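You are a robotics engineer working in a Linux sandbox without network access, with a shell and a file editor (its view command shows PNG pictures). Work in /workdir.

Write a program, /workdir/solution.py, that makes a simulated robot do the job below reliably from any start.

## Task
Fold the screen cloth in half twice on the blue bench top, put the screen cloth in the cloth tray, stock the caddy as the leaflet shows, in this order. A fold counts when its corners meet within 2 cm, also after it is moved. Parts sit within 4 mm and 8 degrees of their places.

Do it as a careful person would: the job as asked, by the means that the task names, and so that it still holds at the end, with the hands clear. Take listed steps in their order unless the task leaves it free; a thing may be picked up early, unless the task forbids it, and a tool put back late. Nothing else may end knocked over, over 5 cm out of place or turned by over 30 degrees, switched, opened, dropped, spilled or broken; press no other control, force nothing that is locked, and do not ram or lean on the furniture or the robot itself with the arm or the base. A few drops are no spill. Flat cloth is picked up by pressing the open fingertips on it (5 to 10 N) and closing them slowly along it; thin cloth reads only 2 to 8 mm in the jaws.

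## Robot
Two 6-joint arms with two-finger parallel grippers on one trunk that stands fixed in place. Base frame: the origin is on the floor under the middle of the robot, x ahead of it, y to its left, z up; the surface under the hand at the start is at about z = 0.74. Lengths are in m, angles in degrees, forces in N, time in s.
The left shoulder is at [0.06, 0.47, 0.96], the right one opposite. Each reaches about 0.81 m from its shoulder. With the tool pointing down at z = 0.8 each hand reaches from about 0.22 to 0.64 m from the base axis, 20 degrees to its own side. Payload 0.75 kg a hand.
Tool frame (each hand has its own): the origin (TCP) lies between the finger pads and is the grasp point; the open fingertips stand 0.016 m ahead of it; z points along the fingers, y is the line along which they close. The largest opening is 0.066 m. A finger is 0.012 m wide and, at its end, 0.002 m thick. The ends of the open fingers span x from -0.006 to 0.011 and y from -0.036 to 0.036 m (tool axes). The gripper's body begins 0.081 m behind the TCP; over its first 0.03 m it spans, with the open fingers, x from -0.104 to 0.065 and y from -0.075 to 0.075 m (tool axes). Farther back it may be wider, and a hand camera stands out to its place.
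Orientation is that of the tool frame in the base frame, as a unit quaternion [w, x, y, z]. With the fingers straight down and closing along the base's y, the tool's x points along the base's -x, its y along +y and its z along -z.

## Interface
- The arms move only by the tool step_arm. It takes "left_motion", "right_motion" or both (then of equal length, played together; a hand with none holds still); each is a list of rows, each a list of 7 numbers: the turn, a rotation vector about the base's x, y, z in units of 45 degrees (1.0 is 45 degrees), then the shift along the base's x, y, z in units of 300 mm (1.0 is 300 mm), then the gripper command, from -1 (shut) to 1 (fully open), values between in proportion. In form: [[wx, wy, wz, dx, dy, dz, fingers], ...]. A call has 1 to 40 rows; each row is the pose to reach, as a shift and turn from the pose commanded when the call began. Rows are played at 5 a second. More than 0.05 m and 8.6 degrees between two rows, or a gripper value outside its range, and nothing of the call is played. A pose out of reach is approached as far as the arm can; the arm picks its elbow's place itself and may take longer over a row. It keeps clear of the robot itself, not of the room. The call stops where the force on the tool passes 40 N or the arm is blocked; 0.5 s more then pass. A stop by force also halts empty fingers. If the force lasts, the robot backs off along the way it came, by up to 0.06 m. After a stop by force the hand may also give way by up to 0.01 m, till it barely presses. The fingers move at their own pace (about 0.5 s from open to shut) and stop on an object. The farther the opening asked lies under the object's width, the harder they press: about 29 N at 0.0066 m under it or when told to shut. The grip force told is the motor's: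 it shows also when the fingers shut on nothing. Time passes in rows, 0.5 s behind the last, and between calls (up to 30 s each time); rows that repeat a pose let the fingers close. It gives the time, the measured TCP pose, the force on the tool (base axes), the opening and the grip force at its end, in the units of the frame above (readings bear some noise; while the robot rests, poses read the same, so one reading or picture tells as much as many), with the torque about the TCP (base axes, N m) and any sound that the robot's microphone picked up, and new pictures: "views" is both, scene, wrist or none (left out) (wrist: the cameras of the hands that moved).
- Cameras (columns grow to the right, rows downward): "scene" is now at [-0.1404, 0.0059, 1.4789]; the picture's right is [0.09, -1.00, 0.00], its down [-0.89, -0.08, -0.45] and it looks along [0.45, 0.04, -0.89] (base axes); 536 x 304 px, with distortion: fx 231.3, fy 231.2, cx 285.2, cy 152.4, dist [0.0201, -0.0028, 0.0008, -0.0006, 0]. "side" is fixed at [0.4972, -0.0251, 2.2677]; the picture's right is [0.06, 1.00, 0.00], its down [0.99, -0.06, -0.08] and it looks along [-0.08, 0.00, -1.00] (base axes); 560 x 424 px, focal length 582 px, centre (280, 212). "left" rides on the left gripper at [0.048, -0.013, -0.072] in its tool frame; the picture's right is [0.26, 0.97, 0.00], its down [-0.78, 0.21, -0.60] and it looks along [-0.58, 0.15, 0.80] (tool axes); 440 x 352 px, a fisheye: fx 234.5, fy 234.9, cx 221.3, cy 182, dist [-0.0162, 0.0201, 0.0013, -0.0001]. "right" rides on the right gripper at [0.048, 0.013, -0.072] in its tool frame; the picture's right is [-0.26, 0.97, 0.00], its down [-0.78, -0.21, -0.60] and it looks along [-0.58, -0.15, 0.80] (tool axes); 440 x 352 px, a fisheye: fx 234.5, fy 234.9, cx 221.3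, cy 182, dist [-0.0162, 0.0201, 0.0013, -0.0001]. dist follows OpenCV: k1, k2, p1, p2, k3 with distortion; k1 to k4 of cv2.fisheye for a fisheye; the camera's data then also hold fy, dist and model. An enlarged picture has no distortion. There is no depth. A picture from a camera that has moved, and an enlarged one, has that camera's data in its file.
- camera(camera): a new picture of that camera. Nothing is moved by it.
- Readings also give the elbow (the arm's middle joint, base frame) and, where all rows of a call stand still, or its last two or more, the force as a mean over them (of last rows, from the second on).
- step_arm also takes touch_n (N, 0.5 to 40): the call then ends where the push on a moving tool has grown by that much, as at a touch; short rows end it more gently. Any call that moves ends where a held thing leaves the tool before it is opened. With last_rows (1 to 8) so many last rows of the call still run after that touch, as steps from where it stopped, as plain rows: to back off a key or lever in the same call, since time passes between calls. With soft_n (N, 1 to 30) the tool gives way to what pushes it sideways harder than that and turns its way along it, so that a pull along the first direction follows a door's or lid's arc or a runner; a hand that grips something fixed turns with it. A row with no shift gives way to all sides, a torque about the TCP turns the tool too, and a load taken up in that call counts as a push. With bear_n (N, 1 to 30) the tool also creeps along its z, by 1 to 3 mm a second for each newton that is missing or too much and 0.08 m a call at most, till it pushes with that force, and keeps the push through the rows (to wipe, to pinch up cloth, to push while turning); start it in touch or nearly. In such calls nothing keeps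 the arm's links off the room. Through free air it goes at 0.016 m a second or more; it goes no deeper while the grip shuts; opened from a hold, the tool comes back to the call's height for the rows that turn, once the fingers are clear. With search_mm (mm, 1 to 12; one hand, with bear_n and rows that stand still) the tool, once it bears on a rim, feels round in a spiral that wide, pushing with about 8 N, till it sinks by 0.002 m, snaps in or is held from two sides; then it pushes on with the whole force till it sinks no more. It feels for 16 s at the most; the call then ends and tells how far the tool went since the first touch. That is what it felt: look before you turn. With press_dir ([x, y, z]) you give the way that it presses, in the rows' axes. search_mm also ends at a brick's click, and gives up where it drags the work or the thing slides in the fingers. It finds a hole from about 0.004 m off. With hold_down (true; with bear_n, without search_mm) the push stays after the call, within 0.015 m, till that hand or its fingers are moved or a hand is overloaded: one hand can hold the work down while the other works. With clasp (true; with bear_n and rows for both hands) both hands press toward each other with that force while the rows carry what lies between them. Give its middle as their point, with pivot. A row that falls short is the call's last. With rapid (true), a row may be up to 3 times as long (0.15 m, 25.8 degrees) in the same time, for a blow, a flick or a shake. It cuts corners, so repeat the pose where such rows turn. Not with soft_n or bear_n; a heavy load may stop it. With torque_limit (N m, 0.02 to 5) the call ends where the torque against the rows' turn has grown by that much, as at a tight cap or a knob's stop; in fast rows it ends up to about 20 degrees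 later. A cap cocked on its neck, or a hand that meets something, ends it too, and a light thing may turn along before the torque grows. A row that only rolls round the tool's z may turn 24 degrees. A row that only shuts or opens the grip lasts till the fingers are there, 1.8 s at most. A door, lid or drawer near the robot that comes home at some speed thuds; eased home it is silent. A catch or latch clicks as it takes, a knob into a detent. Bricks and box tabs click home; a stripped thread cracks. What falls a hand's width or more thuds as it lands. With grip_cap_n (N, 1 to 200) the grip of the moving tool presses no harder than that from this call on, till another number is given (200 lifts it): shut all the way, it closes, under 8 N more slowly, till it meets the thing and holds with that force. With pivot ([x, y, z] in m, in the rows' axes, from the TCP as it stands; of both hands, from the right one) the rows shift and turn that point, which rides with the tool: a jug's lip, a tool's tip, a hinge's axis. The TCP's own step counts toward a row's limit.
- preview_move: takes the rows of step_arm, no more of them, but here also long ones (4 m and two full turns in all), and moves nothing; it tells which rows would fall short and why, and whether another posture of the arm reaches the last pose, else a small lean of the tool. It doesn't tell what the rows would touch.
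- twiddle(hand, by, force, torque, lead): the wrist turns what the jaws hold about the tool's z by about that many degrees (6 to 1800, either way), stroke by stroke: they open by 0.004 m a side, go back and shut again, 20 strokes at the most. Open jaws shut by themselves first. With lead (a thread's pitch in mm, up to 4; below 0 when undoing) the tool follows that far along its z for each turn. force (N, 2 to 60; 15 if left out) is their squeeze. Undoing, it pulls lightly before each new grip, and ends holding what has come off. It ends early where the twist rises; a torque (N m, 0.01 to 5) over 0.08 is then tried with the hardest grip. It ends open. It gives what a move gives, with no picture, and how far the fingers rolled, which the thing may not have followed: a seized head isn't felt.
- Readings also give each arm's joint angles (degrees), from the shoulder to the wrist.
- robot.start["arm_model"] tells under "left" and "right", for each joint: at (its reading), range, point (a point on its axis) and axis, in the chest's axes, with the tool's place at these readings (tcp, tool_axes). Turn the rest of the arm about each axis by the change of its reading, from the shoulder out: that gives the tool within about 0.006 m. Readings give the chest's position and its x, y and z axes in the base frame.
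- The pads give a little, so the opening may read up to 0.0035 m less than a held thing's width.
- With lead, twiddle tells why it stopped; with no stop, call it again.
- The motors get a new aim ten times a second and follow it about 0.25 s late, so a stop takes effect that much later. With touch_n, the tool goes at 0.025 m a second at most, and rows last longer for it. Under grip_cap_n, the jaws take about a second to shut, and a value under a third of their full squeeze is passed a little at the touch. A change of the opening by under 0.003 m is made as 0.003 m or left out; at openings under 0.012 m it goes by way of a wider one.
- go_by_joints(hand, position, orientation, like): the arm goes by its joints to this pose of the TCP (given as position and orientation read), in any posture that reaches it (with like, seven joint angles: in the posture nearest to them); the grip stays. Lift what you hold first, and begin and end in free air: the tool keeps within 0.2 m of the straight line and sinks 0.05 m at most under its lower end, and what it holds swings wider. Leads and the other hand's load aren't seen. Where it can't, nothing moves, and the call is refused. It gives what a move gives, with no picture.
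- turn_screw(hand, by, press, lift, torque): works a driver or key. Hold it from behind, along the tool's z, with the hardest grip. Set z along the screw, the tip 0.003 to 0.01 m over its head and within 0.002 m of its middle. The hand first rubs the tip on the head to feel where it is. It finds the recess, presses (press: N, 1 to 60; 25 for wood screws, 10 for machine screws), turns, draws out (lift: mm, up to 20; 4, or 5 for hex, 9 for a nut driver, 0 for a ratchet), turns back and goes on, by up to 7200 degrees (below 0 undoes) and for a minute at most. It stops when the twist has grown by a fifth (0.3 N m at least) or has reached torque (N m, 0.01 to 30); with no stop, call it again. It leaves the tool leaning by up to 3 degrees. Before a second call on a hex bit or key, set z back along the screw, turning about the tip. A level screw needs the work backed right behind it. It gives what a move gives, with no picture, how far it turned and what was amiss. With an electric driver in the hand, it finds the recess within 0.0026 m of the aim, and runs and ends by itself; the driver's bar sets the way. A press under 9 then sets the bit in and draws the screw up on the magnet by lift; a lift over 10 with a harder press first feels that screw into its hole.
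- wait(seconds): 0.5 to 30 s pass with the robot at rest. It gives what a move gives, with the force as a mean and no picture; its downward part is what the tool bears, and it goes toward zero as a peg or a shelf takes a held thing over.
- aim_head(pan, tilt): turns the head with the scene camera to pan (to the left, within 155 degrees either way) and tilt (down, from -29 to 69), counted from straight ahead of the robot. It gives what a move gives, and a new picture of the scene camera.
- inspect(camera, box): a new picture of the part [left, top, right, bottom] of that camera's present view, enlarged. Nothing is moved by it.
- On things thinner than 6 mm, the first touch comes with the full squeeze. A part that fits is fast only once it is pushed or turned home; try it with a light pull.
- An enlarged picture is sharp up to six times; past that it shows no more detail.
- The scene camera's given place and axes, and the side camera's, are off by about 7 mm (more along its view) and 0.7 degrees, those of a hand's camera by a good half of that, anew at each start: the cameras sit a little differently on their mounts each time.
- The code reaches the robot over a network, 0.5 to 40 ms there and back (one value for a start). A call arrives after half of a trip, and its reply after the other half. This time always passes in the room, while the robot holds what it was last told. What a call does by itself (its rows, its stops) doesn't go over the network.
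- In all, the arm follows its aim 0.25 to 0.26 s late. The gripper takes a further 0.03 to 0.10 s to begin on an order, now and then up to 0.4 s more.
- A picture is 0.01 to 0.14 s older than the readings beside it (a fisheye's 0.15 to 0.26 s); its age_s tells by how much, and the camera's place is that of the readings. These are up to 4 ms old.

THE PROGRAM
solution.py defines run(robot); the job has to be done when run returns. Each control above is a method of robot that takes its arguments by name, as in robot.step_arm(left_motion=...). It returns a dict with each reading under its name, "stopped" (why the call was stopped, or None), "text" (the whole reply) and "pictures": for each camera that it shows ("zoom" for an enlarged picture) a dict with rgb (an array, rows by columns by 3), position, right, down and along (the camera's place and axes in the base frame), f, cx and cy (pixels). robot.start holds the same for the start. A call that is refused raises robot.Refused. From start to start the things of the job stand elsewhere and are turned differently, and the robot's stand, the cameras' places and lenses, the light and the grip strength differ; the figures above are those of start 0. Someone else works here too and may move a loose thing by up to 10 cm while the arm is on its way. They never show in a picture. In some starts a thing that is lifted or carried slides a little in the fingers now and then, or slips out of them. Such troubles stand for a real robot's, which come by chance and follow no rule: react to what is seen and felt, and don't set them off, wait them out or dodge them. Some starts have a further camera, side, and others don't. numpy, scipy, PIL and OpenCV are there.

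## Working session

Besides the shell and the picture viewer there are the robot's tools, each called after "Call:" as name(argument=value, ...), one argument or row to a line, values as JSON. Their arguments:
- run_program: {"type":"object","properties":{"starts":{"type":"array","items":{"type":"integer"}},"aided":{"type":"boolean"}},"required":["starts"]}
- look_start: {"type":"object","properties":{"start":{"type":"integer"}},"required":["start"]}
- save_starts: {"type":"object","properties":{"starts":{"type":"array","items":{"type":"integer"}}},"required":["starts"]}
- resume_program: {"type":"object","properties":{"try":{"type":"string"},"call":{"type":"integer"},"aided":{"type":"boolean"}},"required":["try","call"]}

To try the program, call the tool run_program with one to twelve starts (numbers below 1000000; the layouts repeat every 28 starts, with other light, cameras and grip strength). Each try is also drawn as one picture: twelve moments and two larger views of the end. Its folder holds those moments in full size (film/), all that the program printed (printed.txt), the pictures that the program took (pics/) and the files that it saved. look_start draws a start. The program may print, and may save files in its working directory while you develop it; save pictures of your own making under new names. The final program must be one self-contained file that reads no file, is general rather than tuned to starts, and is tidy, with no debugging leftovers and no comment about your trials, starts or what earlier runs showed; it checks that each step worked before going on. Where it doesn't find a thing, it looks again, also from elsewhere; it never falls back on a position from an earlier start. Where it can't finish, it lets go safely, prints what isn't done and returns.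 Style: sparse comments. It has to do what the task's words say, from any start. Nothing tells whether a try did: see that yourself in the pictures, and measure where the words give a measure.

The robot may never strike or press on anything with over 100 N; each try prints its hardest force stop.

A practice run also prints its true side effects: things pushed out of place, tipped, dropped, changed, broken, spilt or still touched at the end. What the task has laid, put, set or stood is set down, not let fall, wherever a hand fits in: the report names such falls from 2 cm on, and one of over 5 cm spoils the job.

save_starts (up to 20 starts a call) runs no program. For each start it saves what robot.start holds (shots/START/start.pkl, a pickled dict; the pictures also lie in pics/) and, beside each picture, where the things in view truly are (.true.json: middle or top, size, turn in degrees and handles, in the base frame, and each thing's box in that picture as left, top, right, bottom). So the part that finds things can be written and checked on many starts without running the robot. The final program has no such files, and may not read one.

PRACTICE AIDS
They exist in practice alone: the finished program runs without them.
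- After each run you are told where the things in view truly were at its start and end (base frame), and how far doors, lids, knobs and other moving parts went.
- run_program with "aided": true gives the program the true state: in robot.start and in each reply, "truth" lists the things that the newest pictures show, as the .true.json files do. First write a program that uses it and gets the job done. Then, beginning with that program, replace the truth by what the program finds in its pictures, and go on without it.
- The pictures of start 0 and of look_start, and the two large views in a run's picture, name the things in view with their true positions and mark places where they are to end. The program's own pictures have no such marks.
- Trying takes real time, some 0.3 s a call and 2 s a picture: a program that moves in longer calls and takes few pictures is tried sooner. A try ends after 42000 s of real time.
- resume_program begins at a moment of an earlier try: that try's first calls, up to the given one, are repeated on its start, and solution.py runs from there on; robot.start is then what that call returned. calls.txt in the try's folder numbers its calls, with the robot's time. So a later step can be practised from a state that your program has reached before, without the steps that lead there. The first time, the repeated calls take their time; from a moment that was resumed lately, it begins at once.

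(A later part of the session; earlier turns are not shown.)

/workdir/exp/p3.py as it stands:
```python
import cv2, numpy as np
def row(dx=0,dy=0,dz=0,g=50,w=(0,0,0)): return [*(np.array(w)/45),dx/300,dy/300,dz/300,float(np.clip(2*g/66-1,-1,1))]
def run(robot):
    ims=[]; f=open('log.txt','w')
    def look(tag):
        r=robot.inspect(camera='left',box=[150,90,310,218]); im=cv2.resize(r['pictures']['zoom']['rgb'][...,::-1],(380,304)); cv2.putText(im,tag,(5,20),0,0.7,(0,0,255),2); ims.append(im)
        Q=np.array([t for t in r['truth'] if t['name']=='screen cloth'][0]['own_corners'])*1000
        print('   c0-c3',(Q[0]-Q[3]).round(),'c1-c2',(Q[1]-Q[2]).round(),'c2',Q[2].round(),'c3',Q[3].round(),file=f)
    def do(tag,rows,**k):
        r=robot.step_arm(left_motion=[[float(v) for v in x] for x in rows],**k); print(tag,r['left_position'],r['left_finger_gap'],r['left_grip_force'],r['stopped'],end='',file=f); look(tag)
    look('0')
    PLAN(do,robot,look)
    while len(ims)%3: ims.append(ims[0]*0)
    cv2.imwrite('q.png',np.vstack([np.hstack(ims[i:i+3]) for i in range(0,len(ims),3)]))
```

View /workdir/runs/233_start463/q.png

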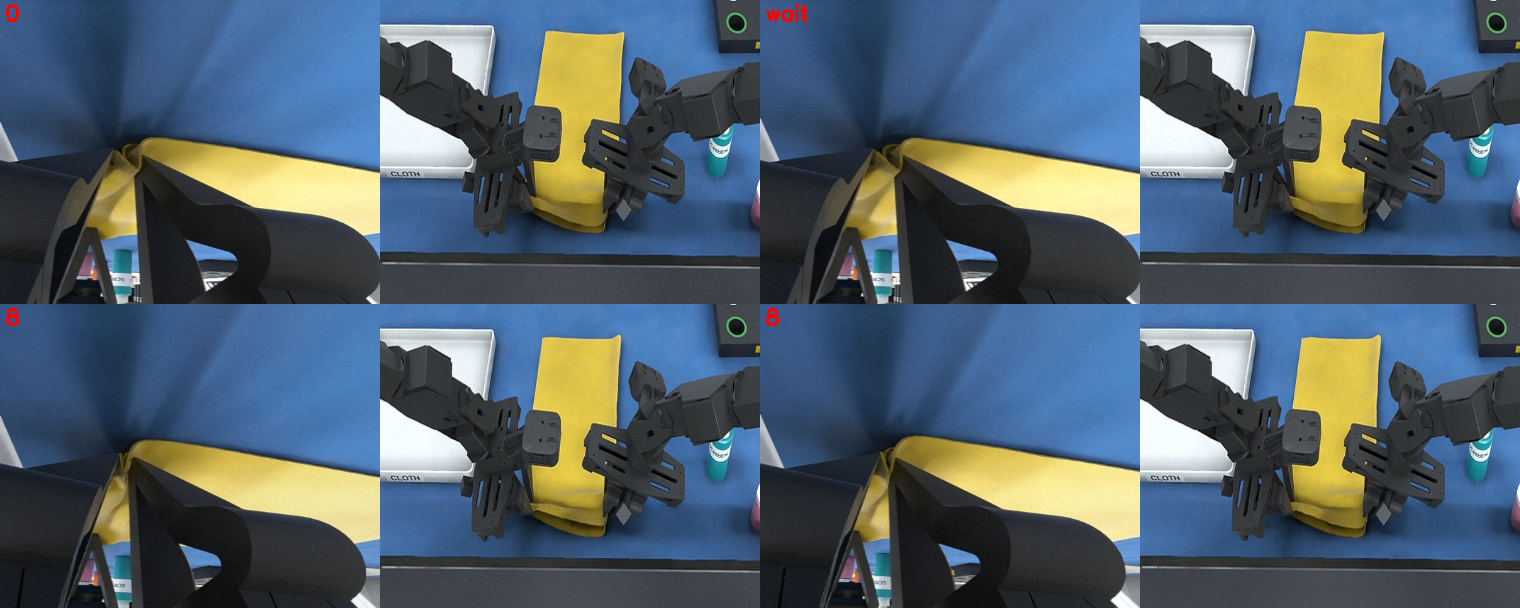

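```bash
cd /workdir; cat exp/p3.py > solution.py; cat >> solution.py <<'EOF'
import os
RUN=int(os.getcwd().split('/')[-1].split('_')[0])
def PLAN(do,robot,look):
    g=5; f=5 if RUN<236 else 9
    do('fw',[row(f*k,g=5) for k in (.3,.6,.8,1,1,1,1)],grip_cap_n=3)
    do('lift',[row(15*k,0,22*k,g=g) for k in (.3,.6,.9,1,1)])
    do('sq',[row(g=0)]*4,grip_cap_n=20)
EOF
```

```text
(no output)
```

Call:
resume_program(
  try="228_start463",
  call=91,
  aided=true,
)

```text
start 463: the program ran to its end; ended at 146 s after 7 calls; force stops 0; side effects: cs cloth is still touched; picture: runs/234_start463/film.png
truly, at the start (base frame, m): screen cloth middle [0.467, 0.057, 0.741], its own corners [[0.309, 0.198, 0.741], [0.325, -0.099, 0.741], [0.623, -0.078, 0.742], [0.606, 0.21, 0.741]], 100% lying open; blue bench top top [0.585, 0.025, 0.74], turned -90.0 degrees; cloth tray inside top [0.435, 0.36, 0.744], turned -90.0 degrees; cleaning caddy middle [0.585, -0.282, 0.754], turned -89.0 degrees; solvent bottle middle [0.546, -0.467, 0.793], turned 120.0 degrees; screen spray middle [0.347, -0.14, 0.794], turned -118.0 degrees; finger cot tube middle [0.433, -0.196, 0.775], turned -109.0 degrees; air blower middle [0.339, -0.456, 0.794], turned -77.0 degrees; swab tube middle [0.383, -0.323, 0.783], turned 75.0 degrees; lens brush middle [0.282, -0.281, 0.78], turned -89.0 degrees; inspection torch middle [0.331, -0.317, 0.782], turned 164.0 degrees; sticker tub middle [0.282, -0.205, 0.769], turned 43.0 degrees
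truly, at the end (base frame, m): screen cloth middle [0.405, 0.095, 0.745], its own corners [[0.546, 0.167, 0.741], [0.303, 0.165, 0.771], [0.303, 0.159, 0.763], [0.552, 0.151, 0.742]], 47% lying open; blue bench top top [0.585, 0.025, 0.74], turned -90.0 degrees; cloth tray inside top [0.435, 0.36, 0.744], turned -90.0 degrees; cleaning caddy middle [0.585, -0.282, 0.754], turned -89.0 degrees; solvent bottle middle [0.546, -0.467, 0.793], turned 120.0 degrees; screen spray middle [0.347, -0.14, 0.794], turned -118.0 degrees; finger cot tube middle [0.433, -0.196, 0.775], turned -109.0 degrees; air blower middle [0.339, -0.456, 0.794], turned -77.0 degrees; swab tube middle [0.383, -0.323, 0.783], turned 75.0 degrees; lens brush middle [0.282, -0.281, 0.78], turned -89.0 degrees; inspection torch middle [0.331, -0.317, 0.782], turned 164.0 degrees; sticker tub middle [0.282, -0.205, 0.769], turned 43.0 degrees; cloth tray middle [0.435, 0.36, 0.752], turned -90.0 degrees
```

Call:
resume_program(
  try="222_start463",
  call=72,
  aided=true,
)

```text
start 463: the program ran to its end; ended at 123 s after 7 calls; force stops 0; side effects: cs cloth is still touched; picture: runs/235_start463/film.png
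truly, at the start (base frame, m): screen cloth middle [0.467, 0.057, 0.741], its own corners [[0.309, 0.198, 0.741], [0.325, -0.099, 0.741], [0.623, -0.078, 0.742], [0.606, 0.21, 0.741]], 100% lying open; blue bench top top [0.585, 0.025, 0.74], turned -90.0 degrees; cloth tray inside top [0.435, 0.36, 0.744], turned -90.0 degrees; cleaning caddy middle [0.585, -0.282, 0.754], turned -89.0 degrees; solvent bottle middle [0.546, -0.467, 0.793], turned 120.0 degrees; screen spray middle [0.347, -0.14, 0.794], turned -118.0 degrees; finger cot tube middle [0.433, -0.196, 0.775], turned -109.0 degrees; air blower middle [0.339, -0.456, 0.794], turned -77.0 degrees; swab tube middle [0.383, -0.323, 0.783], turned 75.0 degrees; lens brush middle [0.282, -0.281, 0.78], turned -89.0 degrees; inspection torch middle [0.331, -0.317, 0.782], turned 164.0 degrees; sticker tub middle [0.282, -0.205, 0.769], turned 43.0 degrees
truly, at the end (base frame, m): screen cloth middle [0.404, 0.093, 0.744], its own corners [[0.553, 0.156, 0.742], [0.303, 0.163, 0.771], [0.303, 0.16, 0.76], [0.553, 0.149, 0.741]], 47% lying open; blue bench top top [0.585, 0.025, 0.74], turned -90.0 degrees; cloth tray inside top [0.435, 0.36, 0.744], turned -90.0 degrees; cleaning caddy middle [0.585, -0.282, 0.754], turned -89.0 degrees; solvent bottle middle [0.546, -0.467, 0.793], turned 120.0 degrees; screen spray middle [0.347, -0.14, 0.794], turned -118.0 degrees; finger cot tube middle [0.433, -0.196, 0.775], turned -109.0 degrees; air blower middle [0.339, -0.456, 0.794], turned -77.0 degrees; swab tube middle [0.383, -0.323, 0.783], turned 75.0 degrees; lens brush middle [0.282, -0.281, 0.78], turned -89.0 degrees; inspection torch middle [0.331, -0.317, 0.782], turned 164.0 degrees; sticker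 tub middle [0.282, -0.205, 0.769], turned 43.0 degrees; cloth tray middle [0.435, 0.36, 0.752], turned -90.0 degrees
```

Call:
resume_program(
  try="228_start463",
  call=91,
  aided=true,
)

```text
start 463: the program ran to its end; ended at 146 s after 7 calls; force stops 0; side effects: cs cloth is still touched; picture: runs/236_start463/film.png
truly, at the start (base frame, m): screen cloth middle [0.467, 0.057, 0.741], its own corners [[0.309, 0.198, 0.741], [0.325, -0.099, 0.741], [0.623, -0.078, 0.742], [0.606, 0.21, 0.741]], 100% lying open; blue bench top top [0.585, 0.025, 0.74], turned -90.0 degrees; cloth tray inside top [0.435, 0.36, 0.744], turned -90.0 degrees; cleaning caddy middle [0.585, -0.282, 0.754], turned -89.0 degrees; solvent bottle middle [0.546, -0.467, 0.793], turned 120.0 degrees; screen spray middle [0.347, -0.14, 0.794], turned -118.0 degrees; finger cot tube middle [0.433, -0.196, 0.775], turned -109.0 degrees; air blower middle [0.339, -0.456, 0.794], turned -77.0 degrees; swab tube middle [0.383, -0.323, 0.783], turned 75.0 degrees; lens brush middle [0.282, -0.281, 0.78], turned -89.0 degrees; inspection torch middle [0.331, -0.317, 0.782], turned 164.0 degrees; sticker tub middle [0.282, -0.205, 0.769], turned 43.0 degrees
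truly, at the end (base frame, m): screen cloth middle [0.405, 0.096, 0.745], its own corners [[0.547, 0.168, 0.741], [0.305, 0.168, 0.767], [0.305, 0.162, 0.759], [0.552, 0.151, 0.742]], 47% lying open; blue bench top top [0.585, 0.025, 0.74], turned -90.0 degrees; cloth tray inside top [0.435, 0.36, 0.744], turned -90.0 degrees; cleaning caddy middle [0.585, -0.282, 0.754], turned -89.0 degrees; solvent bottle middle [0.546, -0.467, 0.793], turned 120.0 degrees; screen spray middle [0.347, -0.14, 0.794], turned -118.0 degrees; finger cot tube middle [0.433, -0.196, 0.775], turned -109.0 degrees; air blower middle [0.339, -0.456, 0.794], turned -77.0 degrees; swab tube middle [0.383, -0.323, 0.783], turned 75.0 degrees; lens brush middle [0.282, -0.281, 0.78], turned -89.0 degrees; inspection torch middle [0.331, -0.317, 0.782], turned 164.0 degrees; sticker tub middle [0.282, -0.205, 0.769], turned 43.0 degrees; cloth tray middle [0.435, 0.36, 0.752], turned -90.0 degrees
```

Call:
resume_program(
  try="222_start463",
  call=72,
  aided=true,
)

```text
start 463: the program ran to its end; ended at 122 s after 7 calls; force stops 0; side effects: cs cloth is still touched; picture: runs/237_start463/film.png
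truly, at the start (base frame, m): screen cloth middle [0.467, 0.057, 0.741], its own corners [[0.309, 0.198, 0.741], [0.325, -0.099, 0.741], [0.623, -0.078, 0.742], [0.606, 0.21, 0.741]], 100% lying open; blue bench top top [0.585, 0.025, 0.74], turned -90.0 degrees; cloth tray inside top [0.435, 0.36, 0.744], turned -90.0 degrees; cleaning caddy middle [0.585, -0.282, 0.754], turned -89.0 degrees; solvent bottle middle [0.546, -0.467, 0.793], turned 120.0 degrees; screen spray middle [0.347, -0.14, 0.794], turned -118.0 degrees; finger cot tube middle [0.433, -0.196, 0.775], turned -109.0 degrees; air blower middle [0.339, -0.456, 0.794], turned -77.0 degrees; swab tube middle [0.383, -0.323, 0.783], turned 75.0 degrees; lens brush middle [0.282, -0.281, 0.78], turned -89.0 degrees; inspection torch middle [0.331, -0.317, 0.782], turned 164.0 degrees; sticker tub middle [0.282, -0.205, 0.769], turned 43.0 degrees
truly, at the end (base frame, m): screen cloth middle [0.405, 0.092, 0.744], its own corners [[0.553, 0.156, 0.742], [0.305, 0.163, 0.77], [0.305, 0.16, 0.759], [0.553, 0.149, 0.741]], 47% lying open; blue bench top top [0.585, 0.025, 0.74], turned -90.0 degrees; cloth tray inside top [0.435, 0.36, 0.744], turned -90.0 degrees; cleaning caddy middle [0.585, -0.282, 0.754], turned -89.0 degrees; solvent bottle middle [0.546, -0.467, 0.793], turned 120.0 degrees; screen spray middle [0.347, -0.14, 0.794], turned -118.0 degrees; finger cot tube middle [0.433, -0.196, 0.775], turned -109.0 degrees; air blower middle [0.339, -0.456, 0.794], turned -77.0 degrees; swab tube middle [0.383, -0.323, 0.783], turned 75.0 degrees; lens brush middle [0.282, -0.281, 0.78], turned -89.0 degrees; inspection torch middle [0.331, -0.317, 0.782], turned 164.0 degrees; sticker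 tub middle [0.282, -0.205, 0.769], turned 43.0 degrees; cloth tray middle [0.435, 0.36, 0.752], turned -90.0 degrees
```

```bash
cd /workdir && cat runs/23[4567]_*/log.txt
```

```text
   c0-c3 [2. 8. 1.] c1-c2 [-1.  6.  8.] c2 [285. 157. 744.] c3 [552. 151. 741.]
fw [0.286, 0.1544, 0.762] 0.0063 3.5 None   c0-c3 [-6. 16. -1.] c1-c2 [0. 6. 7.] c2 [289. 159. 744.] c3 [552. 151. 742.]
lift [0.2996, 0.1553, 0.7799] 0.0066 4.2 None   c0-c3 [-6. 16. -1.] c1-c2 [0. 6. 8.] c2 [302. 160. 762.] c3 [552. 151. 742.]
sq [0.3, 0.1542, 0.7807] 0.0039 23.0 None   c0-c3 [-6. 16. -1.] c1-c2 [0. 6. 8.] c2 [303. 159. 763.] c3 [552. 151. 742.]
   c0-c3 [3. 5. 1.] c1-c2 [ 0.  4. 13.] c2 [283. 163. 741.] c3 [553. 149. 741.]
fw [0.2837, 0.1561, 0.7616] 0.0069 3.1 None   c0-c3 [0. 7. 1.] c1-c2 [ 1.  3. 10.] c2 [285. 165. 742.] c3 [553. 149. 741.]
lift [0.2992, 0.1548, 0.7803] 0.0072 0.0 stopped in row 5 (left hand): the held thing left the tool; the commanded pose is now the measured one   c0-c3 [0. 7. 1.] c1-c2 [ 1.  3. 10.] c2 [301. 160. 761.] c3 [553. 149. 741.]
sq [0.2992, 0.1547, 0.7802] 0.0033 23.0 None   c0-c3 [0. 7. 1.] c1-c2 [ 0.  3. 11.] c2 [303. 160. 760.] c3 [553. 149. 741.]
   c0-c3 [2. 8. 1.] c1-c2 [-1.  6.  8.] c2 [285. 157. 744.] c3 [552. 151. 741.]
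fw [0.2904, 0.1533, 0.7635] 0.0063 1.7 stopped in row 5 (left hand): the held thing left the tool; the commanded pose is now the measured one   c0-c3 [-5. 17. -1.] c1-c2 [0. 6. 7.] c2 [293. 157. 746.] c3 [552. 151. 742.]
lift [0.2994, 0.1576, 0.7755] 0.0066 2.7 None   c0-c3 [-5. 17. -1.] c1-c2 [1. 6. 7.] c2 [301. 162. 758.] c3 [552. 151. 742.]
sq [0.3012, 0.1569, 0.7767] 0.0039 23.2 None   c0-c3 [-5. 17. -1.] c1-c2 [0. 6. 8.] c2 [305. 162. 759.] c3 [552. 151. 742.]
   c0-c3 [3. 5. 1.] c1-c2 [ 0.  4. 13.] c2 [283. 163. 741.] c3 [553. 149. 741.]
fw [0.2887, 0.1554, 0.7635] 0.0069 2.9 None   c0-c3 [0. 7. 1.] c1-c2 [ 0.  3. 11.] c2 [291. 164. 743.] c3 [553. 149. 741.]
lift [0.3012, 0.1558, 0.7781] 0.0069 0.1 stopped in row 5 (left hand): the held thing left the tool; the commanded pose is now the measured one   c0-c3 [0. 7. 1.] c1-c2 [ 2.  2. 10.] c2 [303. 161. 759.] c3 [553. 149. 741.]
sq [0.3012, 0.1554, 0.7782] 0.003 23.0 None   c0-c3 [0. 7. 1.] c1-c2 [ 0.  3. 11.] c2 [305. 160. 759.] c3 [553. 149. 741.]
```

```bash
cd /workdir && cat src/f_cloth.py
```

```text
HALF = CLOTH_SIDE / 2
EASY_REACH = 0.582
SPAN = CLOTH_SIDE - 0.036
LAYING = np.array([[0.112, 0.175], [0.106, 0.150], [0.08, 0.125], [-0.005, 0.068], [-0.045, 0.036], [-0.06, 0.03]])
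INSET = 0.014
CREEP = 0.00013  # A pressed hand slides outward, by this much for each degree of incline.
TRAY_FLOOR = 0.004
U, V = np.eye(2)


def tip_of(pose):
    return pose[:3] + axes(pose) @ [PAD_X, 0, TIP]


def incline(pose):
    return np.degrees(np.arccos(-axes(pose)[2, 2]))


def fingers_at(arm, xy, z, heading, tilt=0.0, lean=0.0, level=0.0):
    """The pose with the fingertips at a point, z over the bench; lean tips the wrist leftward.

    For more reach it is tilted by up to level degrees more, then inclined toward the shoulder.
    """
    inward = -toward(arm.outward(xy))
    way = -np.sign(inward @ toward(heading))
    for more in np.arange(0, 60, 1.5):
        R = axes([0, 0, 0, heading, tilt + way * min(more, level), 0])
        R = turn(at(left_of(inward) * np.radians(max(0, more - level)), 0)) @ turn(at(toward(heading) * -np.radians(lean), 0)) @ R
        tcp = at(xy, BENCH + z + 0.005 * abs(R[2, 0])) - R @ [PAD_X, 0, TIP]
        if norm(tcp - R[:, 2] * arm.hand_length - arm.shoulder) < EASY_REACH:
            break
    return pose_of(tcp, R)


def hanging(rig, frame, t, z, span=SPAN):
    """Both hands at the ends of the cloth's middle line, which runs along u."""
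    return {hand: fingers_at(rig.arms[hand], frame.xy(side * span / 2, t), z, frame.angle + 90 + 90 * side,
                             level=45 if z < 0.04 and frame.angle > 45 else 18 * (side > 0)) for hand, side in zip(HANDS, (1, -1))}


def closed_corner(rig, frame, s, t, z):
    return fingers_at(rig.arms["right"], frame.xy(s, t), z, frame.angle, lean=-26)


def open_corner(rig, frame, s, t, z, lean=0.0):
    return fingers_at(rig.arms["left"], frame.xy(s, t), z, frame.angle - 90, 22, lean, 18)


def across(rig, frame, s, t, z, lean=0.0):
    return fingers_at(rig.arms["left"], frame.xy(s, t), z, frame.angle + 90, 0, -lean, 35)


def overhead(rig, frame, s, t, z):
    """The left hand over a point, with its camera on one of the packet's open sides."""
    arm, xy = rig.arms["left"], frame.xy(s, t)
    return fingers_at(arm, xy, z, min(frame.angle - np.array([90, 180]), key=lambda heading: abs(wrap(heading - arm.outward(xy)))))


def together(rig, stations, gaps=None, **options):
    return rig.move({hand: [station[hand] for station in stations] for hand in stations[0]}, gaps, **options)


def strip_work(rig, frame):
    """The hands' poses in making a strip and folding it: hand, opening, the incline that does no harm, poses."""
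    lays = [hanging(rig, frame, t, z) for t, z in LAYING[[1, -1]]]
    return (("left", 0.04, 30, [lay["left"] for lay in lays]), ("right", 0.01, 36, [lay["right"] for lay in lays]),
            ("right", 0.02, 36, [closed_corner(rig, frame, s, -0.06, z) for s, z in ((-0.132, 0.014), (-0.08, 0.06), (0.05, 0.06))]),
            ("right", 0.05, 36, [closed_corner(rig, frame, 0.102, -0.074, 0.037)]),
            ("left", 0.04, 26, [open_corner(rig, frame, s, 0.056, z) for s, z in ((-0.133, 0), (-0.08, 0.06), (0.13, 0))]),
            ("left", 0.04, 10, [across(rig, frame, s, t, 0) for s, t in ((0.15, 0.06), (0.02, 0.01))]))


def strip_points(frame, open_edge=0.075):
    return at(frame.xy(*block([-HALF, -0.08, 0], [HALF, open_edge, 0], 0.02)[:, :2].T), CLOTH_Z)


def strip_merit(rig, frame, solids, edge):
    """The least clearance of cloth and hands, less a toll for long reaches."""
    outline = strip_points(frame)
    room = [clearance(outline, solids) + 0.012, outline[:, 0].min() - edge + 0.015]
    if min(room) < 0.005:
        return min(room) - 1
    toll, work = 0.3 * max(0, -clearance(strip_points(frame, LAYING[0, 0] + 0.02), solids)), strip_work(rig, frame)
    for hand, gap, harmless, poses in work:
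        points = swept(hand, poses, gap)
        room += [clearance(points, solids), 5 * (clearance(points, [TRUNK]) - 0.01)]
        toll += max(0, max(map(incline, poses)) - harmless) ** 2 * 3e-5 + max(0, max(map(rig.arms[hand].stretch, poses)) - EASY_REACH)
    return min(*room, 0.02) - toll - 4e-5 * work[0][3][-1][5] ** 2


def plan_strip(rig, near, solids, edge):
    def merit(place):
        return strip_merit(rig, Frame(place[:2], place[2]), solids, edge)
    places = block([0.4, near[1] - 0.06, 0], [0.49, near[1] + 0.09, 0], 0.03)
    found = [max((place + [0, 0, angle] for place in places), key=merit) for angle in (0, 15)]
    for step in (0.015, 0.008, 0.004):
        changes = block([-1] * 3, [1] * 3, 1) * [step, step, 400 * step]
        found = [max(place + changes, key=merit) for place in found]
    best = max(found, key=merit)
    return Frame(best[:2], best[2]), merit(best)


def middle_line(corners):
    """The line to fold along, u pointing to the left, and its length."""
    left, right = corners[:2].mean(0), corners[2:].mean(0)
    return Frame((left + right) / 2 - 0.001 * left_of(unit(left - right)), bearing(left - right)), norm(left - right)


def slide_caddy(rig, bench, needed, pin):
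    """Takes the caddy by the web between two holes and draws it off the needed points, while the left hand pins the cloth."""
    def room(shift):
        caddy = caddy_at(bench.caddy + [*shift, 0])
        return min([clearance(needed, [caddy])] + [caddy.distance(foot) - part.radius + 0.01 for part, foot in bench.parts.items()])
    if bench.caddy_drawn:
        raise Failed("the cloth is caught under the caddy")
    arm, shift = rig.arms["right"], max(0.025 * toward(np.arange(0, 360, 15)), key=room)
    web = min(bench.caddy[:2] + spun([[-0.088, -0.002], [0.087, -0.002]], bench.caddy[2]), key=lambda xy: norm(needed[:, :2] - xy).min())
    heading = min(bench.caddy[2] + np.array([0, 180]), key=lambda heading: abs(wrap(heading - arm.outward(web))))
    start, end = (fingers_at(arm, xy, CADDY_TOP - BENCH - 0.011, heading) for xy in (web, web + shift))
    go(rig, {"left": raised(pin, 0.12)}, {"left": 0.04})
    touch_down(rig, {"left": pin}, 0.04, 14)
    travel(rig, start, TRAVEL, {"right": 0.06})
    if rig.move({"right": [raised(start, 0.025), start]}, pace=0.01):
        rig.grip({"right": 0.0}, rows=3, rest=2, grip_cap_n=GRIP)
        note("web", rig.gap("right") * 1000, shift * 1000)
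        rig.move({"right": [raised(start, 0.012), raised(end, 0.012)]}, pace=0.004)
        note("slid", (rig.pose("right") - end)[:3] * 1000, rig.reading["right_force"], rig.reading["left_force"])
        note("look", "right")
        rig.move({"right": raised(end, -0.001)}, pace=0.004)
    bench.caddy_drawn = True
    release(rig, 0.055)
    park(rig, "left")
    bench.survey()


def make_room(rig, bench, corners):
    """Plans where the strip will lie; None if things stood in the way and had to be set aside."""
    line, length = middle_line(corners)
    pinch = swept("right", [hanging(rig, line, 0, z, length - 0.036)["right"] for z in (0, 0.03, 0.06)], 0.04)
    spread = at(line.xy(*block([-HALF, -HALF, 0], [HALF, HALF, 0], 0.005)[:, :2].T), CLOTH_Z)
    if clearance(np.vstack([pinch, spread]), [caddy_at(bench.caddy)]) < 0.003:
        return slide_caddy(rig, bench, np.vstack([pinch, spread]), hanging(rig, line, 0, 0.001, length - 0.08)["left"])
    blocking = [part for part, foot in bench.parts.items() if clearance(pinch, part.solids(foot)) < 0.009]
    backdrop = [Backdrop(rig.whole)]
    frame, merit = plan_strip(rig, line.origin, bench.solids(blocking) + backdrop, bench.edge)
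    if merit < 0.0065:
        frame, merit = plan_strip(rig, line.origin, bench.solids(PARTS) + backdrop, bench.edge)
    needed = np.vstack([pinch, strip_points(frame)] + [swept(hand, poses, gap) for hand, gap, _, poses in strip_work(rig, frame)])
    blocking = [part for part, foot in bench.parts.items() if clearance(needed, part.solids(foot)) < 0.004 or part in blocking]
    note("plan", frame.origin * 1000, frame.angle, merit * 1000, [part.name for part in blocking])
    for part in blocking:
        Errand(bench, part).persist(Errand.set_aside, np.vstack([needed, spread]))
    return None if blocking else frame


def rim_in(view, frame, ground=blue, height=0.0):
    points, normals = rim_on_bench(view, *cloth_rim(view, ground), CLOTH_Z + height)
    return frame.local(points), spun(normals, -frame.angle)


def edge_near(rim, place, out, width=0.025):
    """How far the rim that faces the way out lies beyond a place; None if it is not seen."""
    points, normals = rim
    beyond, aside = (points - place) @ out, cross2(points - place, np.array(out))
    good = (normals @ out > 0.75) & (np.abs(aside) < width) & (np.abs(beyond) < 0.05)
    return np.median(beyond[good]) if good.sum() > 5 else None


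def corner_near(rim, place, along):
    """The open corner near a place, at the end of the cloth that faces the way along; None if it is not seen."""
    corner = np.array(place, float)
    for _ in range(2):
        end, side = edge_near(rim, corner - 0.022 * V, along, 0.018), edge_near(rim, corner - 0.025 * along, V, 0.02)
        corner += (end or 0) * along + (side or 0) * V
    return None if end is None or side is None else corner


def touch_down(rig, poses, gap, force):
    go(rig, {hand: [raised(pose, 0.028), raised(pose, 0.008)] for hand, pose in poses.items()}, dict.fromkeys(poses, gap), pace=0.008)
    return rig.press(poses, force)


def pinch_line(rig, line, length, gap=0.04, force=8, slack=0.01):
    """Pinches the cloth near both ends of a line and lifts it a little; gives the span to carry it by."""
    poses, empty = hanging(rig, line, 0, 0.001, length - 0.036), HANDS
    for hand, pose in poses.items():
        pose[:2] -= CREEP * incline(pose) * toward(rig.arms[hand].outward(pose))
    for _ in range(4):
        touch_down(rig, {hand: poses[hand] for hand in empty}, gap, force)
        note("down", *[line.local(tip_of(rig.pose(hand))) * 1000 - [side * (length - 0.036) * 500, 0] for hand, side in zip(HANDS, (1, -1))])
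        for hand in empty:
            for rows in (6, 2, 1):
                if rig.gap(hand) > gap / 2:
                    rig.press({hand: poses[hand]}, force - 1)
                if rig.grip({hand: 0.0}, rows=rows, rest=2, grip_cap_n=20):
                    break
        note("pinch", [rig.gap(hand) for hand in HANDS], *[line.local(tip_of(rig.pose(hand))) * 1000 - [side * (length - 0.036) * 500, 0] for hand, side in zip(HANDS, (1, -1))], poses["right"][4], (tip_of(rig.pose("right"))[2] - BENCH) * 1000)
        if min(map(rig.gap, HANDS)) > 0.001:
            span = norm(tip_of(rig.pose("left")) - tip_of(rig.pose("right"))) - slack
            together(rig, [hanging(rig, line, 0, z, span + less) for z, less in ((0.005, 0.4 * slack), (0.012, 0), (0.025, 0))], pace=0.008)
            if min(map(rig.gap, HANDS)) > 0.001:
                return span
            together(rig, [hanging(rig, line, 0, 0.005, span + slack)], pace=0.008)
        empty = [hand for hand in HANDS if rig.gap(hand) <= 0.001]
        go(rig, {hand: raised(poses[hand], 0.02) for hand in empty}, dict.fromkeys(empty, gap), pace=0.008, grip_cap_n=200)
    raise Failed("the cloth could not be pinched")


def take_cloth(rig, bench):
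    """Gets hold of the spread cloth by its middle line; gives that line, the span and the place for the strip."""
    for _ in range(5):
        scene = see_cloth(rig)
        frame = make_room(rig, bench, corners_in(rig, scene))
        if frame is None:
            park(rig, "right")
            continue
        line, length = middle_line(corners_in(rig, scene))
        together(rig, [hanging(rig, line, 0, 0.16, CLOTH_SIDE)], dict.fromkeys(HANDS, 0.04), rest=2)
        if not has_moved(rig, scene, rig.zoom(around(line.origin, 0.25))):
            for hand in HANDS:
                match_rim(rig, rig.wrist(hand), scene)
            line, length = middle_line(corners_in(rig, scene))
            together(rig, [hanging(rig, line, 0, z, length - 0.036) for z in (0.12, 0.035)], pace=0.02)
            if not has_moved(rig, scene, rig.zoom(around(line.origin, 0.25))):
                return line, pinch_line(rig, line, length), frame
        park(rig, *HANDS)
        bench.see_tray()
        bench.survey()
        park(rig, "right")
    raise Failed("the cloth does not stay in its place")


def lay_strip(rig, line, span, frame):
    """Lets the cloth hang in half, turns it and lays it down; the right hand keeps its hold."""
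    top, over = LAYING[0, 1], Frame(frame.xy(0, LAYING[0, 0]), frame.angle)
    together(rig, [hanging(rig, line, 0, z, span) for z in (0.045, 0.1, top)], pace=0.015)
    together(rig, [hanging(rig, between(line, over, k), 0, top, span) for k in np.linspace(0.125, 1, 8)], pace=0.02, rest=6)
    note("hang", over)
    stations = [hanging(rig, frame, t, z, span) for t, z in LAYING[1:]]
    t, z = LAYING[-1]
    stations[-1]["right"] = closed_corner(rig, frame, -span / 2, t, z)
    together(rig, stations, pace=0.012)
    note("laid", [rig.gap(hand) for hand in HANDS])
    rig.grip({"left": 0.03}, rows=2, rest=1, grip_cap_n=200)
    rig.move({"left": raised(rig.pose("left"), 0.04), "right": closed_corner(rig, frame, -span / 2, t, 0.013)}, pace=0.008)
    go(rig, {"left": [hanging(rig, frame, 0.12, 0.15, 0.2)["left"], open_corner(rig, frame, -0.07, 0.17, 0.16)]})


def close_by(rig, way, gap, shift, roll=0.0, lead=0.0, force=20, till=0.0):
    """Closes the left hand while it moves along way, so that its rear finger pushes the cloth's edge."""
    steps = []
    for part in np.r_[np.linspace(0.1, 1, 10), 1, 1]:
        tip = at(-left_of(way), 0) * roll * part
        steps.append([*tip, *(at(way * (shift * part + lead * min(1, 3 * part)), 0) + np.cross(np.radians(tip), TIP * UP)), gap + (till - gap) * part])
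    if not rig.push({"left": steps}, grip_cap_n=force):
        rig.grip({"left": till}, rest=2)


def straddle(rig, frame, posture, edge, t, out, gap, lean, force, outside=0.005):
    """Sets the left hand down with one finger on the cloth and the other just beyond its end, which faces out along u."""
    s = edge + out * (outside - gap / 2)
    for _ in range(3):
        touch_down(rig, {"left": posture(rig, frame, s, t, 0.002, out * lean)}, gap, force)
        rig.grip({"left": gap}, rest=1)
        pose = rig.pose("left")
        finger = max((frame.local(pose[:3] + axes(pose) @ [0.008, side * rig.gap("left") / 2, TIP]) for side in (-1, 1)), key=lambda at_: out * at_[0])
        beyond = edge_near(rim_in(rig.wrist("left"), frame), finger, out * U, 0.02)
        note("land", (finger - [edge, t]) * 1000, beyond and beyond * 1000, (tip_of(pose)[2] - BENCH) * 1000, pose[5])
        if beyond is None or abs(beyond + outside) < 0.0055:
            break
        s += out * (beyond + outside)
        rig.move({"left": raised(pose, 0.025)}, pace=0.012)


def take_open_corner(rig, frame, corner, gap=0.04, loose=0.013):
    """Pinches both layers at the strip's near end with the left hand, and lifts them; gives that corner.

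    The grip is light at first, since a firm one on the bench draws the top layer askew.
    """
    for _ in range(4):
        go(rig, {"left": open_corner(rig, frame, corner[0] + 0.015, corner[1] - 0.005, 0.05)}, {"left": gap}, rest=2, grip_cap_n=200)
        seen = corner_near(rim_in(rig.wrist("left"), frame), corner, -U)
        corner = corner if seen is None else seen
        note("near", corner * 1000)
        note("save", "strip", None, frame, corner)
        straddle(rig, frame, open_corner, corner[0], corner[1] - INSET, -1, gap, 2.7, 8)
        close_by(rig, frame.u, gap, (gap - loose) / 2, lead=0.004, till=loose)
        note("cloth", frame, "f1", rig.gap("left") * 1000)
        pose = raised(rig.pose("left"), 0.003)
        rig.move({"left": pose}, pace=0.002)
        rig.move({"left": pose - [*0.002 * frame.u, 0, 0, 0, 0]}, {"left": 0.0}, pace=0.002, rest=6, grip_cap_n=4)
        note("closed", rig.gap("left") * 1000)
        if rig.gap("left") > 0.008:
            rig.grip({"left": 0.0}, rest=3, grip_cap_n=20)
            note("firm", rig.gap("left") * 1000)
        if rig.gap("left") > 0.008:
            rig.grip({"left": rig.gap("left") + 0.006}, rest=1)
            rig.grip({"left": 0.0}, rest=2, grip_cap_n=200)
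            note("again", rig.gap("left") * 1000)
        s, t = frame.local(tip_of(rig.pose("left")))
        rig.move({"left": open_corner(rig, frame, s + 0.012, t, 0.028)}, pace=0.01, rest=2)
        view, behind = rig.wrist("left"), block([s - 0.018, t - 0.015, 0], [s - 0.012, t - 0.004, 0], 0.002)
        left_lying = sample(yellow(view.rgb).astype(np.float32), view.pixel(at(frame.xy(*behind[:, :2].T), CLOTH_Z))).mean()
        note("lifted", rig.gap("left") * 1000, float(left_lying))
        if left_lying < 0.5 and 0.0015 < rig.gap("left") < 0.009:
            return corner
        rig.move({"left": open_corner(rig, frame, s + 0.003, t, 0.008)}, pace=0.008)
        rig.move({"left": open_corner(rig, frame, s - 0.012, t, 0.008)}, {"left": gap}, pace=0.004, grip_cap_n=200)
    raise Failed("the strip's end could not be pinched")


def clings(view):
    """Whether a hand camera shows cloth right beside one of the open pads."""
    (p, R), cloth = view.tool, yellow(view.rgb).astype(np.float32)
    beside = block([PAD_X, view.gap / 2 - 0.005, 0.002], [PAD_X, view.gap / 2 - 0.002, 0.01], 0.001)
    note("cling", *[float(sample(cloth, view.pixel(p + beside * [1, side, 1] @ R.T)).mean()) for side in (-1, 1)])
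    return any(sample(cloth, view.pixel(p + beside * [1, side, 1] @ R.T)).mean() > 0.5 for side in (-1, 1))


def free_right_hand(rig, frame):
    """Opens it and draws it off the cloth. Cloth that clings to a pad lets go after a light squeeze while it is slack."""
    s, t = frame.local(tip_of(rig.pose("right")))
    rig.move({"right": closed_corner(rig, frame, s, t, 0.028)}, {"right": 0.01}, pace=0.006, grip_cap_n=200)
    for force in (3, 3, 10, 3, 200, 3):
        go(rig, {"right": closed_corner(rig, frame, s, t - 0.012, 0.038)}, {"right": 0.05}, pace=0.006)
        go(rig, {"right": closed_corner(rig, frame, s + 0.012, t - 0.012, 0.065)}, pace=0.012, rest=2)
        if not clings(rig.wrist("right")):
            return
        go(rig, {"right": closed_corner(rig, frame, s + 0.008, t - 0.004, 0.048)}, {"right": 0.024}, pace=0.006)
        for squeeze in (200, force):
            rig.grip({"right": 0.004 * (squeeze != force)}, rest=2, grip_cap_n=squeeze)
            rig.grip({"right": 0.03}, rest=2, grip_cap_n=200)
            note("look", "right")
    raise Failed("the cloth clings to the right hand")


def let_flap_go(rig, frame):
    """The right hand lets go while the left still holds; then the left unrolls the hem."""
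    free_right_hand(rig, frame)
    s, t = frame.local(tip_of(rig.pose("left")))
    for ahead, z, pace in ((0.015, 0.012, 0.004), (0.035, 0.012, 0.006), (0.039, 0.055, 0.015)):
        rig.move({"left": open_corner(rig, frame, s + ahead, t, z)}, {"left": 0.03}, pace=pace, grip_cap_n=200)
    go(rig, {"right": [rig.pose("right") + [*-0.02 * frame.v, 0.07, 0, 0, 0], PARK["right"]]})


def fold_strip(rig, frame):
    """Takes the strip's near end by both corners and lays it on the far end; gives the packet's open corner."""
    rim = rim_in(rig.zoom(around(frame.origin, 0.2)), frame)
    near, far = (corner_near(rim, [way * HALF, 0.07], way * U) for way in (-1, 1))
    note("cloth", frame, "f1", near, far, [edge_near(rim, [s, -0.075], -V, 0.03) for s in (-0.05, 0.11)])
    if near is None or far is None:
        raise Failed("the folded strip is not to be seen")
    held = frame.local(tip_of(rig.pose("right")))
    near = take_open_corner(rig, frame, near)
    t, ahead = near[1] - INSET, frame.local(tip_of(rig.pose("left")))[0] - 0.012 - held[0]

    def both(s, z, ahead, aside=0.0):
        return {"left": open_corner(rig, frame, s + ahead, t + aside, z), "right": closed_corner(rig, frame, s, held[1] + 0.004 + aside, z)}
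    together(rig, [both(held[0] + 0.014, 0.03, ahead), both(held[0] + 0.05, 0.06, ahead)], pace=0.01)
    note("look", "left")
    note("cloth", frame, "take", rig.gap("left") * 1000, 0.0)
    aside = far[1] - near[1]
    together(rig, [both(far[0] - s, z, ahead, aside * share) for s, z, share in ((0.19, 0.078, 0.3), (0.153, 0.088, 0.6), (0.115, 0.072, 0.9))],
             pace=0.012, rest=2, grip_cap_n=20)
    seen = corner_near(rim_in(rig.wrist("left"), frame), far, U)
    note("cloth", frame, "far", far, seen)
    if seen is not None:
        far = seen - [0, max(0, seen[1] - far[1] - 0.003) / 2]
    aside = far[1] - near[1] - 0.004
    hem = 0.033 if rig.gap("left") > 0.0035 else 0.036
    together(rig, [both(far[0] - hem - s, z, 0.012, aside) for s, z in ((0.06, 0.062), (0.03, 0.034), (0.015, 0.015))], pace=0.012)
    rig.move({"left": open_corner(rig, frame, far[0] - hem, t + aside, 0.012)}, pace=0.004)
    note("cloth", frame, "held", frame.local(tip_of(rig.pose("left"))) - far)
    let_flap_go(rig, frame)
    return far


def flatten(rig, frame, floor, corner, sweep=0.0):
    """Presses down a corner that curls up, after a low sweep toward it."""
    def finger(back, height):
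        return overhead(rig, frame, *(corner - 0.004 - back * np.array([1, 0.4])), floor + height)
    go(rig, {"left": finger(sweep, 0.05)}, {"left": 0.0})
    go(rig, {"left": [finger(sweep, 0.028), finger(0.9 * sweep, 0.014), finger(0, 0.011)]}, pace=0.006)
    rig.press({"left": finger(0, 0.005)}, 4)
    go(rig, {"left": raised(rig.pose("left"), 0.04)}, pace=0.012)
    note("cloth", frame, "tap")


def trailing(packet, goal, share):
    """The packet's frame on its way to the goal, drawn crease first, so that its open end follows without skidding."""
    ahead, aside = goal.local(packet.xy(0.074)) - [0.074, 0]
    points = np.array([packet.xy(0.074), packet.xy(0.074 - max(0.06, 0.85 * aside)), goal.xy(0.074 + min(ahead, 0.18)), goal.xy(0.074)])
    while len(points) > 2:
        points = points[:-1] + share * np.diff(points, axis=0)
    way = points[0] - points[1]
    return Frame(points[0] - share * way - 0.074 * unit(way), bearing(way))


def take_packet(rig, packet, gap=0.04, t=0.009):
    """Grips the packet by its last crease; False if it is not there."""
    go(rig, {"left": across(rig, packet, -0.064, t, 0.06)}, {"left": gap}, rest=2)
    rim = rim_in(rig.wrist("left"), packet)
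    beyond = edge_near(rim, [-0.072, t], -U, 0.02)
    note("crease", beyond and beyond * 1000)
    if beyond is None or abs(beyond) > 0.025:
        return False
    straddle(rig, packet, across, -0.072 - beyond, t, -1, gap, 5, 5, 0.009)
    note("cloth", packet, "land")
    close_by(rig, packet.u, gap, 0.02, 1, 0.006, 10)
    return rig.gap("left") > 0.002


def draw_packet(rig, packet, goal):
    """Draws the held packet to the goal and lets it go; gives its frame as far as it got."""
    hold = packet.local(tip_of(rig.pose("left")))
    note("cloth", packet, "hold", hold, rig.gap("left") * 1000)
    frames = [trailing(packet, goal, share) for share in np.linspace(0, 1, 21)]
    gone = np.cumsum(norm(np.diff([f.xy(*hold) for f in frames], axis=0)))
    heights = np.minimum(np.interp(gone, [0, 0.015, 0.04, 0.1, 0.2], [0.008, 0.025, 0.037, 0.046, 0.052]),
                         np.interp(gone[-1] - gone, [0, 0.04, 0.08], [0.021, 0.043, 0.052]))
    poses = [across(rig, f, hold[0] + 0.4 * max(0, z - 0.02), hold[1], z, min(38, 12 + 1200 * way)) for f, way, z in zip(frames[1:], gone, heights)]
    for stretch in (poses[:9], poses[9:]):
        rig.move({"left": stretch}, pace=0.012)
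        if rig.gap("left") < 0.001:
            return min(frames, key=lambda frame: norm(frame.xy(*hold) - tip_of(rig.pose("left"))[:2]))
    note("cloth", goal, "down", rig.gap("left") * 1000)
    rig.grip({"left": 0.02}, rows=2, rest=1, grip_cap_n=200)
    go(rig, {"left": [across(rig, goal, hold[0] - s, hold[1], z, 38) for s, z in ((0.022, 0.028), (0.035, 0.07))]}, {"left": 0.036}, pace=0.008)
    return goal


def put_in_tray(rig, bench, packet):
    """Gives the packet's frame once it is seen to lie in the tray."""
    for _ in range(5):
        park(rig, "left")
        bench.see_tray()
        packet = see_packet(rig, packet)
        if np.abs(bench.tray.local(packet.origin)).max() < 0.04:
            return packet
        go(rig, {"left": across(rig, packet, -0.064, 0.02, 0.15)}, {"left": 0.04}, grip_cap_n=200)
        if take_packet(rig, packet):
            packet = draw_packet(rig, packet, Frame(bench.tray.xy(0, 0.014), bench.tray.angle - 90))
        else:
            rig.grip({"left": 0.04}, rest=1, grip_cap_n=200)
    raise Failed("the folded cloth could not be brought into the tray")


def layer_corners(view, frame, z, corner, step=0.00025):
    """How far the whole cloth reaches near a corner, and its top layer, which ends at the first sharp line."""
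    places = corner + np.stack(np.meshgrid(*[np.arange(-0.05, 0.03, step)] * 2), -1)
    rgb = sample(view.rgb, view.pixel(at(frame.xy(places[..., 0], places[..., 1]), BENCH + z)))
    light, cloth, sharp = np.log(rgb[..., :2].sum(-1) + 20), grown(grown(yellow(blur(rgb, 2)), -2), 2), 0
    for angle in range(0, 180, 12):
        a, b = np.moveaxis(spun(np.stack(np.meshgrid(*[np.arange(-14, 15)] * 2), -1), angle), -1, 0)
        kernel = a * np.exp(-a * a / 3.5 - b * b / 72)
        sharp = np.maximum(sharp, np.abs(cv2.filter2D(light - blur(light, 5), -1, 2 * kernel / np.abs(kernel).sum())))
    if cloth.mean() < 0.03:
        return None
    top = places[grown(largest(grown(cloth & (sharp < max(0.025, 3 * np.median(sharp[cloth]))), -5)), 5)]
    cloth = places[cloth]
    return cloth[cloth.sum(1) > cloth.sum(1).max() - 0.014].max(0) - 0.001, top[top.sum(1).argmax()] + 0.0025


def see_corners(rig, frame, floor, corner):
    """The packet's open corner and that of its top layer, seen from outside."""
    for _ in range(3):
        s, t = frame.local(frame.xy(*corner + 0.028) + 0.048 * toward(overhead(rig, frame, *corner, 0)[3]))
        go(rig, {"left": overhead(rig, frame, s, t, floor + 0.062)}, {"left": FULL_GAP}, rest=2)
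        view = rig.wrist("left")
        pixels = view.pixel(at(frame.xy(*around(corner - 0.01, 0.04)[:, :2].T), BENCH + floor + 0.014)).clip(0, view.size - 1)
        found = layer_corners(rig.wrist("left", np.r_[pixels.min(0), pixels.max(0)]), frame, floor + 0.014, corner)
        if found is not None and np.abs(found[0] - corner).max() < 0.022:
            return found
        corner = corner - 0.03 if found is None else found[0]
    raise Failed("the folded cloth's corner is not to be seen")


def draw_top(rig, frame, floor, corner, top):
    """Pinches the top layer alone at its corner and lays that on the others, following them as they slide."""
    def fingers(s, t, z):
        return {"left": across(rig, frame, s, t - 0.022, floor + z, 2)}

    def lower_end():
        return edge_near(rim_in(rig.wrist("left"), frame, pale if floor else blue, floor + 0.004), corner - 0.036 * V, U, 0.014)
    gap = 0.038
    s, t = top[0] + 0.004 - gap / 2, top[1]
    go(rig, fingers(s, t, 0.05), {"left": gap})
    touch_down(rig, fingers(s, t, 0.004), gap, 3)
    before = lower_end()
    close_by(rig, -frame.u, gap, 0.018)
    rig.move(fingers(frame.local(tip_of(rig.pose("left")))[0], t, 0.022), pace=0.005)
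    note("cloth", frame, "pinched", rig.gap("left") * 1000)
    for z in (0.02, 0.018, 0.011):
        now = lower_end()
        s, t = corner[0] - 0.034 + (0 if None in (before, now) else now - before), corner[1] + 0.001
        note("cloth", frame, "slid", [before, now])
        rig.move(fingers(s, t, z), pace=0.005)
    rig.move(fingers(s + 0.012, t, 0.012), {"left": 0.024}, pace=0.003, grip_cap_n=200)
    together(rig, [fingers(s + 0.022, t, 0.013), fingers(s + 0.022, t, 0.05)], pace=0.006)


def even_up(rig, frame, floor, corner, overhang=None):
    """Lays the top layer's corner flat on the others; gives the open corner and its overhang.

    The third layer may overhang the lower two and hide them; where that is not given, corner tells where they end.
    """
    rim, top = see_corners(rig, frame, floor, corner)
    note("cloth", frame, "first", rim, top - rim)
    for last in (False, False, True):
        flatten(rig, frame, floor, top)
        rim, top = see_corners(rig, frame, floor, rim)
        if overhang is None:
            overhang = np.clip(rim[0] - corner[0], 0, 0.014)
        goal = rim - [0.7 * overhang, 0.005]
        note("cloth", frame, "seen", rim, top - rim, overhang * 1000, norm(top - goal) * 1000)
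        if norm(top - goal) < (0.024 if last else 0.012):
            return rim, overhang
        if last:
            raise Failed("the folded cloth's corners do not meet")
        draw_top(rig, frame, floor, goal, top)
        rim, top = see_corners(rig, frame, floor, rim)
        note("cloth", frame, "drawn", rim, top - rim)
```

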